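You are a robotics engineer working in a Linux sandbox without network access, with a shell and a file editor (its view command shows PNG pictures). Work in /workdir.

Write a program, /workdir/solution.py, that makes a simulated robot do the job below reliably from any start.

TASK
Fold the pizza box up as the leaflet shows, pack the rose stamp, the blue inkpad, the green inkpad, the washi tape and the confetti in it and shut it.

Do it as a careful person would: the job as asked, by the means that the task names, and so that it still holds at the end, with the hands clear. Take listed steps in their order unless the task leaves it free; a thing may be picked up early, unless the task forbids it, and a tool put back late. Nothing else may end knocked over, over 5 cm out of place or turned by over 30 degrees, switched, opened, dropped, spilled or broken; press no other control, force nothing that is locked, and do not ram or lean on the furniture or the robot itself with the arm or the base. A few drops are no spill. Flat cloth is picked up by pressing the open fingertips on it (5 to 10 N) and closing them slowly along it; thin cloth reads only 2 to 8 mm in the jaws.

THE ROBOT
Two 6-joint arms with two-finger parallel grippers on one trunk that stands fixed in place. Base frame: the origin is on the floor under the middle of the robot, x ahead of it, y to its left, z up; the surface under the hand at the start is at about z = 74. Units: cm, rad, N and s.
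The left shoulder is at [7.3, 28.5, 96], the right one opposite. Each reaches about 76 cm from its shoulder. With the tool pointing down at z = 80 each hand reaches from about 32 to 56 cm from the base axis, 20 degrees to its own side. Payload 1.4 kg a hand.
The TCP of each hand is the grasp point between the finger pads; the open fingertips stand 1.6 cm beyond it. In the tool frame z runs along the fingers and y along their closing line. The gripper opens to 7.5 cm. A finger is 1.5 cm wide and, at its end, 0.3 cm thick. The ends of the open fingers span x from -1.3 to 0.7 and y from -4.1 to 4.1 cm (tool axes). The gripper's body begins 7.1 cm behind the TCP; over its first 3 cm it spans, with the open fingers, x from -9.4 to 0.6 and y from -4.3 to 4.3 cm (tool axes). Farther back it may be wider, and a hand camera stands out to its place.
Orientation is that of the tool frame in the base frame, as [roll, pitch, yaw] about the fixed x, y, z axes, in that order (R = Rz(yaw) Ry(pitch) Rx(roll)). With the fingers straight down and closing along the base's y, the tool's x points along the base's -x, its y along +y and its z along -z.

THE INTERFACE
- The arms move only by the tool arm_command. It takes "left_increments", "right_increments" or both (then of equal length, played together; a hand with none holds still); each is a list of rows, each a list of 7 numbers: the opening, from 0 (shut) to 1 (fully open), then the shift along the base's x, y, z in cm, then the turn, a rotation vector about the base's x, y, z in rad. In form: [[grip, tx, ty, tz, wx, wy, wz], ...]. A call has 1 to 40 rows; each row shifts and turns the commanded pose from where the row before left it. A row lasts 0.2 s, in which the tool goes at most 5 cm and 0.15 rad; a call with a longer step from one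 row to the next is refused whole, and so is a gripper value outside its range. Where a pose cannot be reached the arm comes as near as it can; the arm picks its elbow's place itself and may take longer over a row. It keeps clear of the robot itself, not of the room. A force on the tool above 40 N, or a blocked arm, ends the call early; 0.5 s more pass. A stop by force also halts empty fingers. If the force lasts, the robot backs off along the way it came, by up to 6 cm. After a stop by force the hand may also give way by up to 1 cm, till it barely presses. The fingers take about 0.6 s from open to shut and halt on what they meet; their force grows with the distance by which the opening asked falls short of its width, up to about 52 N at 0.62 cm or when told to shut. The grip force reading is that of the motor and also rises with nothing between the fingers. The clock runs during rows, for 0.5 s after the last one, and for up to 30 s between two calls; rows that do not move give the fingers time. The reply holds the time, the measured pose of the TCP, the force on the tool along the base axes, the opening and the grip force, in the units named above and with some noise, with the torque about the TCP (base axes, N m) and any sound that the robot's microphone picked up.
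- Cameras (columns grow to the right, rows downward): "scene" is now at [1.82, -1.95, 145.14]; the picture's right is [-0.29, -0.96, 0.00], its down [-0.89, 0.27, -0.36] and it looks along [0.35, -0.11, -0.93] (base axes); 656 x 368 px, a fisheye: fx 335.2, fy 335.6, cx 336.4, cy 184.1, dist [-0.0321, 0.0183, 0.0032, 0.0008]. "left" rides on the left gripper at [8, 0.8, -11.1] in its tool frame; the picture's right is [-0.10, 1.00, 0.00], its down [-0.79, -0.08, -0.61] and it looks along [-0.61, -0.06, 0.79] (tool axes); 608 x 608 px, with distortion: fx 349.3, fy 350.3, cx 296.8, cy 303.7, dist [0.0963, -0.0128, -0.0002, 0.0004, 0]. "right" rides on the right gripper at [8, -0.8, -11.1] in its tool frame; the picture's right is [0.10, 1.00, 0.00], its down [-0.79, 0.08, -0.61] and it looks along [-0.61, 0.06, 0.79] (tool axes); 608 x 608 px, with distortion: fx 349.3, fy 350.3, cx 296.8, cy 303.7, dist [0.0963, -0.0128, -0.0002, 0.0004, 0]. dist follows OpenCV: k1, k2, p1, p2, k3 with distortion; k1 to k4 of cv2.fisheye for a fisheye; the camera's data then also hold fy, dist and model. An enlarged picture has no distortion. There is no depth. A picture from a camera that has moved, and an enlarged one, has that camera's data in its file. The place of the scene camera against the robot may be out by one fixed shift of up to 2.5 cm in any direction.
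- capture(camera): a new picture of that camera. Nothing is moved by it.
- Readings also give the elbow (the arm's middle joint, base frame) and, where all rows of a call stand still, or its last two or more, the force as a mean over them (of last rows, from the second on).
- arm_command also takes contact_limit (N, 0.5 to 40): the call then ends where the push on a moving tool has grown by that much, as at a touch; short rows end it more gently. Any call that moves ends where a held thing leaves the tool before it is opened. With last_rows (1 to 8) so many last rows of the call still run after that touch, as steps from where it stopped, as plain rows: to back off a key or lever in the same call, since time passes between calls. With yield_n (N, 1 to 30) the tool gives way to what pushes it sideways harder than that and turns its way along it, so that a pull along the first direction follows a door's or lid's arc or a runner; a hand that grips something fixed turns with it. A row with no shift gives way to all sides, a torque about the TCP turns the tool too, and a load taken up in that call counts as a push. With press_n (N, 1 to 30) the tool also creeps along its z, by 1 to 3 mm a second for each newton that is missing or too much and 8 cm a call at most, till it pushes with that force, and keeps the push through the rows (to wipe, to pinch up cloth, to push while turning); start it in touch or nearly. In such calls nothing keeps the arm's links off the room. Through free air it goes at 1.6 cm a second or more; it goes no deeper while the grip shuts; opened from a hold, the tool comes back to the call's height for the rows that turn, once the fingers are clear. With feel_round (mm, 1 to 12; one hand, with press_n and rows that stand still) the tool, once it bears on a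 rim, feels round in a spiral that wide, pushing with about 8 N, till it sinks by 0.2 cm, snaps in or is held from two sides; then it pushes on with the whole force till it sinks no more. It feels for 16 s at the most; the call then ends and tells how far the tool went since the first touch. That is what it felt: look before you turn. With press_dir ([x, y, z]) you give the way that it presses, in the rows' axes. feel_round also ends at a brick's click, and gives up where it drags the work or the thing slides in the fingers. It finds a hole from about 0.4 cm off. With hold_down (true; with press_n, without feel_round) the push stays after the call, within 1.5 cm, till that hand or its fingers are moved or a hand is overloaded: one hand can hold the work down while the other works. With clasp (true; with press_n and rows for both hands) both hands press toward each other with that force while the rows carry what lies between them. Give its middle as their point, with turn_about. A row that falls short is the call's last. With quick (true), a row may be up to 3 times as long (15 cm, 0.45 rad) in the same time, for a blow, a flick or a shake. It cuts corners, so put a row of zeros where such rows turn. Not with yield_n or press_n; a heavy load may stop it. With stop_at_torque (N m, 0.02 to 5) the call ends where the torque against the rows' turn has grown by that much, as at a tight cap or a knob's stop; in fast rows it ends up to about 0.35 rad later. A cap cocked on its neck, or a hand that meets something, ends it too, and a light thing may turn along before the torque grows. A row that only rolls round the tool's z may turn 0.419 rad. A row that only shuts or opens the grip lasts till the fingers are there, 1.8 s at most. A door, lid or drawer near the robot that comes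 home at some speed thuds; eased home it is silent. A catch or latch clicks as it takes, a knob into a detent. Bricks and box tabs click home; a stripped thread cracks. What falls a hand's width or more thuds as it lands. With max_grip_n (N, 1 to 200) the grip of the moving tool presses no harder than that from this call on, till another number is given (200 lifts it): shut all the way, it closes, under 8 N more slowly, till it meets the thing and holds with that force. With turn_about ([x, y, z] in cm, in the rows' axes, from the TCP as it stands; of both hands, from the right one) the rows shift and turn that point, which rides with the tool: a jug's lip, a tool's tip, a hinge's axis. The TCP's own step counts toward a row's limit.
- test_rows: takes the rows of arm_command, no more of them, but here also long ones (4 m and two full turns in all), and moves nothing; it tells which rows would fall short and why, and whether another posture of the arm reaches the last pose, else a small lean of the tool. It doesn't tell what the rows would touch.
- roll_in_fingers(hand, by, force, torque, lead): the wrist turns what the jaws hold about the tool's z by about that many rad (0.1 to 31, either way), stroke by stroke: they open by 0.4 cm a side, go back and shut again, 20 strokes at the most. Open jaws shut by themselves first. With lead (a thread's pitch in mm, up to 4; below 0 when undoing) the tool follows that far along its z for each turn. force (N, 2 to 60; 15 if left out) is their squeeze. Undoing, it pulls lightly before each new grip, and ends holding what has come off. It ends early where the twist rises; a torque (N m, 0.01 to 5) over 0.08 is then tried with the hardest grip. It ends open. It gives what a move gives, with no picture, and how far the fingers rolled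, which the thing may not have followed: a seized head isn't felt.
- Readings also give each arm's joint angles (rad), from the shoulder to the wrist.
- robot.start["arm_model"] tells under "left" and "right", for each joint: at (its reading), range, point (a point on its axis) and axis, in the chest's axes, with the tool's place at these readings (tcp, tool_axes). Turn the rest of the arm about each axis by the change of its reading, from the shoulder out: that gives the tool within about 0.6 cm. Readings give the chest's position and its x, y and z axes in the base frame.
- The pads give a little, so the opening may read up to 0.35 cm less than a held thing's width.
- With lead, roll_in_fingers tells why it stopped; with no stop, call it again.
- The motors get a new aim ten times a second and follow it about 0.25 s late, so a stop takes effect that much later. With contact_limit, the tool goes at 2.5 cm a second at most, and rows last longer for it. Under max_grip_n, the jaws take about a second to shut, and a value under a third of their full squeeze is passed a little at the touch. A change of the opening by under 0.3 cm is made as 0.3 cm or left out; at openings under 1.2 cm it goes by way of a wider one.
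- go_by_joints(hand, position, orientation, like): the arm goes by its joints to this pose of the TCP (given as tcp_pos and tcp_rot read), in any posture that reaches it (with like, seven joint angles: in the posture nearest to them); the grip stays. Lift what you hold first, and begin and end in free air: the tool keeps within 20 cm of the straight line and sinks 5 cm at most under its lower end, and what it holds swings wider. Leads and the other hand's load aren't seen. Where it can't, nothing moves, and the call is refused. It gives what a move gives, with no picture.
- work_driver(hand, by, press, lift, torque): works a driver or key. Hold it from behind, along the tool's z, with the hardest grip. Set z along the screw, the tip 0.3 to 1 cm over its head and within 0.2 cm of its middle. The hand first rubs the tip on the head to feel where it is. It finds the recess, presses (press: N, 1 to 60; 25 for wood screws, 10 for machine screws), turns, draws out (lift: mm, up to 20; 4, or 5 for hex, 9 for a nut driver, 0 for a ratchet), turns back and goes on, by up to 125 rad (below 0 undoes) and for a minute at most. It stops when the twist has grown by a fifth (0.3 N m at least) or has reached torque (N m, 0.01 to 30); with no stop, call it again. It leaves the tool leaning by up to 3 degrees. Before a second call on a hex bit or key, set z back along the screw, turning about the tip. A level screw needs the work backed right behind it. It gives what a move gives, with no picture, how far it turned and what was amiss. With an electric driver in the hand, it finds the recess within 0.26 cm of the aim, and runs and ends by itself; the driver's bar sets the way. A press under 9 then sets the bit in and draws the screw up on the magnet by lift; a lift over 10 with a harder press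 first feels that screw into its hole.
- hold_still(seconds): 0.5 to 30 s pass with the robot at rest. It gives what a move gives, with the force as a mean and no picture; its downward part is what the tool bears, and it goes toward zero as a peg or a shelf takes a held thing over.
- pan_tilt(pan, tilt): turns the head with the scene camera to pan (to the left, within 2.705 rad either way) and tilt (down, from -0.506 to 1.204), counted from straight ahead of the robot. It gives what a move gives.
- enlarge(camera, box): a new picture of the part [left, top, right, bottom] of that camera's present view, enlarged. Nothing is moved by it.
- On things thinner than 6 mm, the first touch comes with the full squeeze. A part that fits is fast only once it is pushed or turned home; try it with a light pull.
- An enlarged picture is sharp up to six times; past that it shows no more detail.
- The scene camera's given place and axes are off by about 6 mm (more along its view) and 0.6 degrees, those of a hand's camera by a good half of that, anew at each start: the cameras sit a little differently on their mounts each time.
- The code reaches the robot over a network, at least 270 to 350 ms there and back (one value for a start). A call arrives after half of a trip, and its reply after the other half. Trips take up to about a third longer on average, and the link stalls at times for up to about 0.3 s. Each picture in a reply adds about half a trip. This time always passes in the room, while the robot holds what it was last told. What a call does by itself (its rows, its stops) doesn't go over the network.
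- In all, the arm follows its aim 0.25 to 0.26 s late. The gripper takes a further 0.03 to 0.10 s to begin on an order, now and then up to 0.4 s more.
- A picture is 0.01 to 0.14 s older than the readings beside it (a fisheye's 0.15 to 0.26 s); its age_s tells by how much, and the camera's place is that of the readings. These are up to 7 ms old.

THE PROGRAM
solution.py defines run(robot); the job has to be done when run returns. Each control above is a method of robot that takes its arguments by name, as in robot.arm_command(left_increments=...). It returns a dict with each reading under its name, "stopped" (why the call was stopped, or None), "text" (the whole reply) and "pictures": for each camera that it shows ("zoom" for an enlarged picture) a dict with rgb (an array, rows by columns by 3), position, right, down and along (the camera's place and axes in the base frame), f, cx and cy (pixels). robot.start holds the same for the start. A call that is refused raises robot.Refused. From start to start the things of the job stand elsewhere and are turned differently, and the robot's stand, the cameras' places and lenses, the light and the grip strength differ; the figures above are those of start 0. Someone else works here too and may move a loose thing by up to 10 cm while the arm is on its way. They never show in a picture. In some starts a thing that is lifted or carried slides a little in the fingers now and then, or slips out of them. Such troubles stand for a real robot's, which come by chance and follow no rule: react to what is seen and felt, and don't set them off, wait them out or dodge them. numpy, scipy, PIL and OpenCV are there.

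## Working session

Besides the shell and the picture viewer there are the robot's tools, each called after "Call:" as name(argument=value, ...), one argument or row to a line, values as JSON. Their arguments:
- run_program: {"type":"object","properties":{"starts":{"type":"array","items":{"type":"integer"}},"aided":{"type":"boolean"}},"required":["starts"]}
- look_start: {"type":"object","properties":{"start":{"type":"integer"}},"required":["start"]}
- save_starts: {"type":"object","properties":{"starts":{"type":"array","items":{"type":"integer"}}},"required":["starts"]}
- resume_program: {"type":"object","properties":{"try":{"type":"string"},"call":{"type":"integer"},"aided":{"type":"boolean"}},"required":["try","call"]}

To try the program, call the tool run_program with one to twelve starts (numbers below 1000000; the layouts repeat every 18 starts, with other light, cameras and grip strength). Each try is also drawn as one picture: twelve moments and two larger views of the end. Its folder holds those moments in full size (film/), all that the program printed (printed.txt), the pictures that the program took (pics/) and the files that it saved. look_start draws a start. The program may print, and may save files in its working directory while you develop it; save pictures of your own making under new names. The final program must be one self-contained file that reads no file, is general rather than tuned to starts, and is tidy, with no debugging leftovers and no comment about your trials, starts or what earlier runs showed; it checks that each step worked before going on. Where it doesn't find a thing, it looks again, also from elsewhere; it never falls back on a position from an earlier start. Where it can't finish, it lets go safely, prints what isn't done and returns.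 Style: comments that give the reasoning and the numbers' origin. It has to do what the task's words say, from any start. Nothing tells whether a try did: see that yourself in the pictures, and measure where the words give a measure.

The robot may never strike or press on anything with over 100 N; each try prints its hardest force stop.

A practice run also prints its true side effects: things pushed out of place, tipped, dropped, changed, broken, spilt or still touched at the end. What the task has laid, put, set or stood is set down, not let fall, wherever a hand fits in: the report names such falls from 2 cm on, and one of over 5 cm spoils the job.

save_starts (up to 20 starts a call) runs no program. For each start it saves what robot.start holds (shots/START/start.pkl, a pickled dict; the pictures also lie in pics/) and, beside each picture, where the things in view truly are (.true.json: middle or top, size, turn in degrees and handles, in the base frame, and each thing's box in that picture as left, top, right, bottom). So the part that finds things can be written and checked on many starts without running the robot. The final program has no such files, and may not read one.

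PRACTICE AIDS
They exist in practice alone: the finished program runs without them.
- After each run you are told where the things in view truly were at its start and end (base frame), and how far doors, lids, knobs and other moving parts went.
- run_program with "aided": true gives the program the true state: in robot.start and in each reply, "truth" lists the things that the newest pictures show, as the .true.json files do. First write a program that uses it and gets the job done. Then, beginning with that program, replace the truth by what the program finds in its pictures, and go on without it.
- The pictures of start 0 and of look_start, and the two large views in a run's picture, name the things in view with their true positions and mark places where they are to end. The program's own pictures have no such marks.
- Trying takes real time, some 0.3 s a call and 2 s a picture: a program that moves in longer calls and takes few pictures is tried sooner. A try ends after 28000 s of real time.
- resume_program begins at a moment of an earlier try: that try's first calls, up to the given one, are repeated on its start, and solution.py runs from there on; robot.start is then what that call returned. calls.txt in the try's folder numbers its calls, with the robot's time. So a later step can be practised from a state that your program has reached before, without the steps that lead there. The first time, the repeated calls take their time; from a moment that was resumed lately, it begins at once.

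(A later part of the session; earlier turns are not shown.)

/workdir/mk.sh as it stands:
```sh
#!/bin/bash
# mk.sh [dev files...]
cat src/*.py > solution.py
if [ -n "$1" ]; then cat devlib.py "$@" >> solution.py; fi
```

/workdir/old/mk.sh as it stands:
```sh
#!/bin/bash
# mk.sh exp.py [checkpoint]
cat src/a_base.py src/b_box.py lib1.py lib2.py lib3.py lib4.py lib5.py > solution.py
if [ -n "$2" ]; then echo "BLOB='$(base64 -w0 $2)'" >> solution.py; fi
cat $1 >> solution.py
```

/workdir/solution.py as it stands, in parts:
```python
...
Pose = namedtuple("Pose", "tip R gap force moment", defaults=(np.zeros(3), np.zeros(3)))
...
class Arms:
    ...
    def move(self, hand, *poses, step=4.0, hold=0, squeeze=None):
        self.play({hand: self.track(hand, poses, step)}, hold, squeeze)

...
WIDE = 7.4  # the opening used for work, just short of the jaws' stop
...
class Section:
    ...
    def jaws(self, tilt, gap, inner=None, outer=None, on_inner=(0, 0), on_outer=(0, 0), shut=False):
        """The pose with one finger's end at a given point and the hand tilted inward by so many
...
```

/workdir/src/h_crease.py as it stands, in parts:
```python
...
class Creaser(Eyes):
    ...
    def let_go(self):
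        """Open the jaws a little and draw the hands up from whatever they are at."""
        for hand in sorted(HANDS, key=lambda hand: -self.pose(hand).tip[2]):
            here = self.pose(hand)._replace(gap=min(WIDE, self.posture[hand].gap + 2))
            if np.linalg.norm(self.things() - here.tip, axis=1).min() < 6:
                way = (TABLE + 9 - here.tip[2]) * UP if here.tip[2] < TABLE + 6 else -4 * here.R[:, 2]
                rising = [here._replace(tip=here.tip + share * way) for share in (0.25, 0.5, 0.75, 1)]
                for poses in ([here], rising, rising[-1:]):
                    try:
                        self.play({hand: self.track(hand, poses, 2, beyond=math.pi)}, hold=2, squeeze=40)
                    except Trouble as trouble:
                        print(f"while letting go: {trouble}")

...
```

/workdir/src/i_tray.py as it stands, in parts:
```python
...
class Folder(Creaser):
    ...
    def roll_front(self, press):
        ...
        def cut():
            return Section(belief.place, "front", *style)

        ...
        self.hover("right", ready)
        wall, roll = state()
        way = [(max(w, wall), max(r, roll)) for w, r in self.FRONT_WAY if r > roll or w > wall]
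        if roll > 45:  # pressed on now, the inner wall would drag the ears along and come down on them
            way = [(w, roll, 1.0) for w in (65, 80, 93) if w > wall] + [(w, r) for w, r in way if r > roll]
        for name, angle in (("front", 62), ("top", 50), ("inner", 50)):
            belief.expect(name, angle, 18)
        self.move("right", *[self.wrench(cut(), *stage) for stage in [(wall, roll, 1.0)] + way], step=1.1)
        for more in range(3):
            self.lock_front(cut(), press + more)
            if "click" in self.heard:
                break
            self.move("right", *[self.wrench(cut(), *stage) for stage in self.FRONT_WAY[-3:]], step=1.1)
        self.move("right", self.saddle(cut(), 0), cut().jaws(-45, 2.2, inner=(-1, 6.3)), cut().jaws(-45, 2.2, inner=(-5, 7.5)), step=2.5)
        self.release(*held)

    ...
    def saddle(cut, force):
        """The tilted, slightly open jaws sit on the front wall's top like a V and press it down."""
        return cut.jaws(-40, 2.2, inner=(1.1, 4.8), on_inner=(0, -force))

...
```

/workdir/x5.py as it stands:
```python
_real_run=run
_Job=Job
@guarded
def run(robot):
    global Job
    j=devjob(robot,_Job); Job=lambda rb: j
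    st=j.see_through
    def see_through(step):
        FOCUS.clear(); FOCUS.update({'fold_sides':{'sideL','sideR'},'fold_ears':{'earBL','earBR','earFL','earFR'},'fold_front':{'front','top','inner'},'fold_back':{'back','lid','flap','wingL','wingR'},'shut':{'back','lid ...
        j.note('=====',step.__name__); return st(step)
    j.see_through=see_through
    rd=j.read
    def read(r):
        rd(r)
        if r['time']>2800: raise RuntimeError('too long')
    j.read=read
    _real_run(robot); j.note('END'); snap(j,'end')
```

Call:
run_program(
  starts=[14],
  aided=true,
)

```text
start 14: the program ran to its end; ended at 84 s after 55 calls; force stops 0; side effects: none; picture: runs/087_start14/film.png
truly, at the start (base frame, cm): pizza box middle [32.3, 19.2, 74.1], turned -8.0 degrees; rose stamp middle [38.6, -7.1, 75.4], turned -108.0 degrees; pizza box inside top [32.4, 19.4, 74.2], turned -8.0 degrees; blue inkpad middle [45.4, -9.7, 75.3], turned -117.0 degrees; green inkpad middle [42.5, -16.3, 75.3], turned -109.0 degrees; washi tape middle [35.9, -13.6, 75.3], turned -113.0 degrees; confetti middle [30.7, -7.4, 75.4], turned -113.0 degrees; pizza box right side middle [42.9, 17.7, 74.1], turned to -0.0 degrees (shut 90.0, open 0.0); pizza box front wall middle [30.9, 9.7, 74.1], turned to -0.0 degrees (shut 90.0, open 0.0); pizza box right front ear middle [41.5, 8.1, 74.1], turned to -0.0 degrees (shut 90.0, open 0.0); pizza box wall top middle [30.5, 6.8, 74.1], turned to -0.0 degrees (shut 90.0, open 0.0); pizza box back wall middle [33.7, 28.8, 74.1], turned to -0.0 degrees (shut 90.0, open 0.0); pizza box right back ear middle [44.3, 27.2, 74.1], turned to 0.0 degrees (shut 90.0, open 0.0); pizza box inner wall middle [30.1, 4.0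, 74.1], turned to -0.0 degrees (shut 90.0, open 0.0); pizza box left side middle [21.7, 20.8, 74.1], turned to -0.0 degrees (shut 90.0, open 0.0); gift goods tray middle [37.3, -10.2, 74.6], turned -113.0 degrees
truly, at the end (base frame, cm): pizza box middle [33.2, 19.0, 74.1], turned -10.0 degrees; rose stamp middle [38.6, -7.1, 75.4], turned -108.0 degrees; pizza box inside top [33.2, 19.2, 74.2], turned -10.0 degrees; blue inkpad middle [45.4, -9.7, 75.3], turned -117.0 degrees; green inkpad middle [42.5, -16.4, 75.3], turned -109.0 degrees; washi tape middle [35.9, -13.6, 75.3], turned -113.0 degrees; confetti middle [30.7, -7.4, 75.4], turned -113.0 degrees; pizza box right side middle [43.8, 17.2, 74.1], turned to 0.0 degrees (shut 90.0, open 0.0); pizza box right back ear middle [45.3, 26.7, 74.1], turned to 0.0 degrees (shut 90.0, open 0.0); pizza box right front ear middle [42.1, 7.7, 74.1], turned to 0.0 degrees (shut 90.0, open 0.0); pizza box back wall middle [34.8, 28.6, 74.1], turned to 0.0 degrees (shut 90.0, open 0.0); pizza box front wall middle [31.6, 9.5, 74.1], turned to 0.2 degrees (shut 90.0, open 0.0); pizza box wall top middle [31.1, 6.7, 74.1], turned to 0.0 degrees (shut 90.0, open 0.0); pizza box inner wall middle [30.6, 3.9, 74.2], turned to 0.0 degrees (shut 90.0, open 0.0); pizza box left side middle [22.6, 20.8, 74.1], turned to -0.0 degrees (shut 90.0, open 0.0); pizza box right lid wing middle [46.0, 36.3, 74.1], turned to 0.0 degrees (shut 90.0, open 0.0)
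truly, parts that move: pizza box right side turns from 90 (shut) to 0 (open) degrees: -0 at the start, -0 to -0 on the way, 0 at the end; pizza box front wall turns from 90 (shut) to 0 (open) degrees: -0 at the start, -0 to 0.2 on the way, 0.2 at the end; pizza box right front ear turns from 90 (shut) to 0 (open) degrees: -0 at the start, -0 to -0 on the way, 0 at the end; pizza box wall top turns from 90 (shut) to 0 (open) degrees: -0 at the start, -0 to -0 on the way, 0 at the end; pizza box back wall turns from 90 (shut) to 0 (open) degrees: -0 at the start, -0 to -0 on the way, 0 at the end; pizza box right back ear turns from 90 (shut) to 0 (open) degrees: 0 at the start, 0 to 0 on the way, 0 at the end; pizza box inner wall turns from 90 (shut) to 0 (open) degrees: -0 at the start, -0 to -0 on the way, 0 at the end; pizza box left side turns from 90 (shut) to 0 (open) degrees: -0 at the start, -0 to -0 on the way, -0 at the end
```

```bash
cd /workdir; cut -c1-220 runs/087_start14/log.txt
```

```text
x39.3 hover [28.79 20.29 81.17] F [0.2, 0.2, 0.1] T [-0.02, 0.02, -0.01] q [0.71 -0.02 2.57 0.33 1.8 -0.87] [0 -0 -0 -0 -0 0] None []
h4 [28.82 20.11 79.25] F [-0.8, 0.6, 1.9] T [0.0, 0.04, 0.02] q [0.71 0.05 2.6 0.22 1.8 -0.87] [-0 0 -0 0 0 0] None []
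h3 [28.83 20.13 78.25] F [0.5, -2.0, 1.1] T [0.06, 0.02, -0.01] q [0.71 0.09 2.62 0.16 1.8 -0.87] [-0 0 -0 0 -0 0] None []
h2 [28.78 20.15 77.2] F [0.1, 0.7, 0.7] T [0.01, 0.03, 0.02] q [0.71 0.13 2.63 0.1 1.8 -0.87] [-0 -0 -0 0 -0 0] None []
h1 [28.75 20.09 76.24] F [-0.6, 1.0, 2.2] T [0.06, 0.08, 0.02] q [0.72 0.18 2.65 0.04 1.8 -0.87] [-0 0 -0.01 0 -0 -0] None []
up [28.81 20.14 81.33] F [1.2, -0.1, -2.6] T [-0.04, -0.02, -0.06] q [0.71 -0.03 2.57 0.33 1.8 -0.87] [-0 0.01 -0 -0 0 0] None []
fast [28.84 20.07 76.26] F [-1.4, 0.5, 1.8] T [-0.03, 0.07, -0.03] q [0.72 0.18 2.64 0.04 1.81 -0.87] [-0 -0 -0 0 -0 -0] None []
up [28.9 20.12 81.3] F [3.2, -2.6, -1.5] T [0.03, 0.0, 0.05] q [0.71 -0.03 2.56 0.33 1.81 -0.87] [-0 -0 -0 -0 -0 0] None []
x38.3 hover [27.86 20.12 81.23] F [2.0, -3.5, -1.5] T [0.02, 0.03, 0.0] q [0.74 -0.05 2.59 0.34 1.81 -0.84] [-0 -0 -0 0 -0 -0] None []
h4 [27.83 20.18 79.2] F [-1.0, -0.6, 0.4] T [0.03, 0.04, 0.05] q [0.74 0.02 2.63 0.22 1.81 -0.83] [0 0 -0.01 0.01 -0 -0.01] None []
h3 [27.73 20.21 78.22] F [0.3, 0.6, 1.5] T [0.06, 0.07, 0.01] q [0.74 0.06 2.65 0.16 1.81 -0.83] [-0 0 -0.01 0.01 -0 -0.01] None []
h2 [27.81 20.14 77.23] F [0.6, 0.5, 0.2] T [-0.01, 0.03, 0.0] q [0.74 0.11 2.66 0.1 1.81 -0.83] [-0 0 -0.01 0.01 -0 -0.01] None []
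h1 [27.74 20.2 76.23] F [-0.5, 0.8, 3.2] T [0.06, 0.06, 0.0] q [0.74 0.16 2.68 0.04 1.81 -0.83] [-0 0 -0.01 0.01 -0 -0.01] None []
up [27.88 20.22 81.27] F [-0.6, -0.6, -4.3] T [-0.04, -0.04, 0.05] q [0.74 -0.05 2.59 0.34 1.81 -0.83] [0 -0 -0 -0 -0 -0] None []
fast [27.74 20.08 76.25] F [-0.3, -0.3, 2.2] T [0.08, 0.09, 0.0] q [0.75 0.16 2.67 0.05 1.81 -0.83] [-0.01 -0 -0 -0 -0 -0.01] None []
up [27.88 20.22 81.35] F [-0.2, -0.7, -3.0] T [-0.05, -0.05, 0.02] q [0.74 -0.06 2.59 0.34 1.81 -0.84] [0 0 -0 -0 -0 -0] None []
x37.3 hover [26.92 20.18 81.32] F [4.5, -2.8, -0.4] T [0.02, 0.09, -0.08] q [0.77 -0.08 2.61 0.35 1.82 -0.81] [0.01 0 -0 -0 0 0] None []
h4 [26.82 20.19 79.21] F [-1.3, -0.4, 2.1] T [0.02, 0.06, -0.04] q [0.78 -0 2.66 0.23 1.82 -0.8] [-0 0 -0.01 0.01 -0 -0] None []
h3 [26.82 20.25 78.19] F [-1.9, 1.1, 2.5] T [0.03, 0.08, 0.05] q [0.77 0.04 2.67 0.17 1.82 -0.8] [0 -0 -0.01 0.01 -0 -0] None []
h2 [26.77 20.22 77.19] F [0.2, -1.2, 1.1] T [0.09, 0.04, 0.0] q [0.78 0.09 2.69 0.11 1.82 -0.8] [-0 -0 -0.01 0.01 -0 -0] None []
h1 [26.75 20.13 76.2] F [0.1, 1.2, 1.9] T [0.05, 0.05, -0.02] q [0.78 0.14 2.7 0.05 1.82 -0.8] [-0 -0 -0.01 0.01 -0 -0.01] None []
up [26.86 20.17 81.3] F [0.4, 0.9, -0.7] T [-0.04, 0.01, 0.01] q [0.77 -0.09 2.62 0.35 1.82 -0.81] [0 0.01 -0 0 -0 -0] None []
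fast [26.74 20.17 76.29] F [0.0, 0.4, 2.7] T [0.05, 0.08, 0.02] q [0.78 0.13 2.7 0.05 1.82 -0.8] [-0 0 -0 -0 -0 -0.01] None []
up [26.72 20.3 81.31] F [0.4, -0.9, -1.9] T [-0.05, -0.06, 0.02] q [0.78 -0.09 2.62 0.35 1.82 -0.81] [-0 0.01 -0.01 -0 -0 -0] None []
x36.3 hover [25.82 20.19 81.31] F [0.5, -0.3, -1.1] T [0.0, 0.03, -0.07] q [0.81 -0.12 2.64 0.36 1.83 -0.77] [0 0.01 -0.01 0 0 0] None []
h4 [25.84 20.26 79.17] F [-0.4, 0.3, 2.8] T [0.05, 0.02, 0.05] q [0.8 -0.03 2.69 0.23 1.83 -0.77] [0.01 0 -0.01 0.01 0 0] None []
h3 [25.64 20.27 78.16] F [0.0, 3.7, 0.6] T [-0.09, -0.01, -0.09] q [0.82 0.01 2.7 0.18 1.83 -0.76] [-0 0 -0.01 0.01 -0 -0.01] None []
h2 [25.72 20.21 77.19] F [-0.2, -0.3, 1.2] T [0.0, -0.02, 0.03] q [0.81 0.07 2.71 0.12 1.83 -0.77] [-0 -0 -0.01 0 -0 -0.01] None []
h1 [25.71 20.25 76.17] F [0.6, 0.3, 1.3] T [0.06, 0.05, -0.03] q [0.81 0.12 2.73 0.05 1.83 -0.77] [-0 0 -0.01 0.01 -0 -0.01] None []
up [25.81 20.29 81.2] F [0.1, -0.7, -3.5] T [-0.05, -0.04, 0.06] q [0.81 -0.11 2.64 0.36 1.83 -0.77] [0 0 -0.01 0 -0 -0] None []
fast [25.77 20.25 76.27] F [-0.9, -0.5, 0.6] T [0.01, 0.06, 0.01] q [0.81 0.11 2.72 0.06 1.83 -0.77] [0 0 -0 -0 -0 -0.01] None []
up [25.75 20.26 81.28] F [1.3, -0.6, -2.4] T [-0.04, -0.06, 0.0] q [0.81 -0.12 2.64 0.36 1.83 -0.77] [-0 0.01 -0.01 -0 -0 -0] None []
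x33.3 [42.9 17.86 76.06] F [-2.9, 0.8, 0.9] T [0.0, -0.05, -0.05] q [0.2 0.66 1.79 0.69 1.57 1.64] [0 -0 -0 0 0 0] None []
t20 [42.88 17.94 77.02] F [4.2, -1.4, -3.5] T [0.0, -0.08, 0.06] q [0.21 0.42 2.24 0.13 1.6 1.65] [0.01 0 -0 0 0 -0] None []
t30 [42.61 17.8 77.4] F [1.3, -0.4, -1.4] T [0.0, 0.0, -0.01] q [0.23 0.36 2.43 -0.18 1.62 1.65] [0 -0 -0 -0 -0 -0] None []
t35 [42.47 17.84 77.64] F [0.2, 1.6, 1.0] T [0.06, 0.03, 0.01] q [0.23 0.35 2.53 -0.35 1.62 1.65] [0 0 -0 -0 0 -0] None []
t40 [42.45 17.83 77.84] F [1.5, 1.0, 2.3] T [-0.04, 0.09, -0.01] q [0.24 0.36 2.61 -0.55 1.64 1.65] [-0 -0 -0 0.01 -0 -0] None []
back [42.8 17.8 76.17] F [-3.8, 0.1, -0.3] T [0.02, -0.05, 0.01] q [0.2 0.65 1.8 0.68 1.57 1.63] [0 0.01 -0.01 0.01 0 0.01] None []
fast [42.39 18.05 77.8] F [0.8, -0.4, 2.1] T [0.07, 0.07, -0.02] q [0.23 0.36 2.62 -0.55 1.63 1.65] [0.01 -0 -0.01 0.01 0 -0] None []
x32.3 [41.8 17.72 76.06] F [-5.9, 1.9, 0.7] T [-0.03, -0.04, -0.01] q [0.21 0.62 1.85 0.66 1.57 1.64] [-0 0 -0.01 0.01 -0 0] None []
t20 [41.87 17.95 76.95] F [1.7, 0.6, -2.7] T [-0.05, 0.02, -0.04] q [0.22 0.39 2.28 0.1 1.6 1.65] [0.01 -0 -0.01 0.01 0 0] None []
t30 [41.65 17.88 77.45] F [2.9, -0.5, -1.0] T [-0.01, 0.07, -0.03] q [0.24 0.33 2.48 -0.21 1.62 1.65] [0 0 -0.01 0.01 -0 0] None []
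t35 [41.45 17.94 77.53] F [0.6, 0.3, -0.6] T [0.01, 0.02, -0.01] q [0.24 0.33 2.57 -0.38 1.63 1.66] [0 -0 -0.01 0.01 -0 -0] None []
t40 [41.33 17.91 77.75] F [1.0, -0.3, 1.7] T [0.0, 0.08, 0.08] q [0.24 0.35 2.66 -0.57 1.64 1.66] [0 -0 -0.01 0.01 0 -0] None []
back [41.85 17.84 76.12] F [-3.1, 1.5, 1.1] T [0.02, -0.06, 0.04] q [0.21 0.62 1.85 0.66 1.57 1.64] [0 0 -0.01 0.01 -0 0] None []
fast [41.5 17.89 77.91] F [1.3, 0.1, 1.8] T [0.04, 0.06, -0.04] q [0.25 0.34 2.65 -0.56 1.64 1.66] [0 0 -0 0.01 0 -0.01] None []
x31.3 [40.9 17.82 76.16] F [-3.1, 0.2, 0.7] T [-0.05, -0.06, 0.05] q [0.22 0.6 1.9 0.64 1.57 1.64] [0 0 -0 -0 0 0.01] None []
t20 [40.86 17.88 77.04] F [3.9, -0.1, -1.5] T [0.01, 0.05, 0.03] q [0.23 0.37 2.32 0.1 1.61 1.66] [0 0 -0 -0 -0 0] None []
t30 [40.67 17.89 77.46] F [1.0, -0.5, -0.8] T [0.04, 0.01, -0.01] q [0.24 0.31 2.52 -0.22 1.62 1.66] [0.01 0 -0 0 0.01 0] None []
t35 [40.41 17.88 77.65] F [1.4, -1.0, -0.9] T [-0.02, 0.09, -0.01] q [0.25 0.3 2.61 -0.38 1.64 1.66] [-0 0.01 -0 -0 -0 -0] None []
t40 [40.31 17.96 77.77] F [0.9, -0.7, 3.0] T [0.04, 0.07, 0.05] q [0.26 0.32 2.69 -0.58 1.65 1.66] [0 0 -0 0 -0 -0] None []
back [40.83 17.76 76.2] F [-3.6, 0.8, 0.7] T [0.05, -0.06, 0.04] q [0.22 0.59 1.9 0.64 1.57 1.64] [0 0.01 -0.01 0 0 0.01] None []
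fast [40.46 17.9 77.76] F [2.2, -1.2, 1.1] T [0.1, 0.02, 0.01] q [0.25 0.32 2.69 -0.57 1.65 1.67] [0 -0 0 -0 0 -0] None []
```

```bash
cd /workdir; python - <<'E'
import re
p='src/i_tray.py'; s=open(p).read()
old='''        self.move("right", self.saddle(cut(), 0), cut().jaws(-45, 2.2, inner=(-1, 6.3)), cut().jaws(-45, 2.2, inner=(-5, 7.5)), step=2.5)
'''
new='''        # The jaws leave wide open, or a wall that springs back would wedge in them and be dragged along.
        self.move("right", self.saddle(cut(), 0), *[cut().jaws(-45, 5.5, inner=p) for p in ((0.5, 7.5), (-5, 9))], step=2.5)
'''
assert old in s; s=s.replace(old,new).replace("for more in range(3):","for more in range(4):")
open(p,'w').write(s)
p='src/h_crease.py'; s=open(p).read()
old='''                rising = [here._replace(tip=here.tip + share * way) for share in (0.25, 0.5, 0.75, 1)]
'''
new='''                rising = [Pose(here.tip + share * way, here.R, min(WIDE, here.gap + 2 * share)) for share in (0.25, 0.5, 0.75, 1)]
'''
assert old in s; s=s.replace(old,new)
open(p,'w').write(s)
E
sed -i "s/>2800/>2600/" x5.py; ./mk.sh x5.py; python -c "import ast;ast.parse(open('solution.py').read())"; python -m pyflakes solution.py 2>/dev/null | head
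```

```text
(no output)
```

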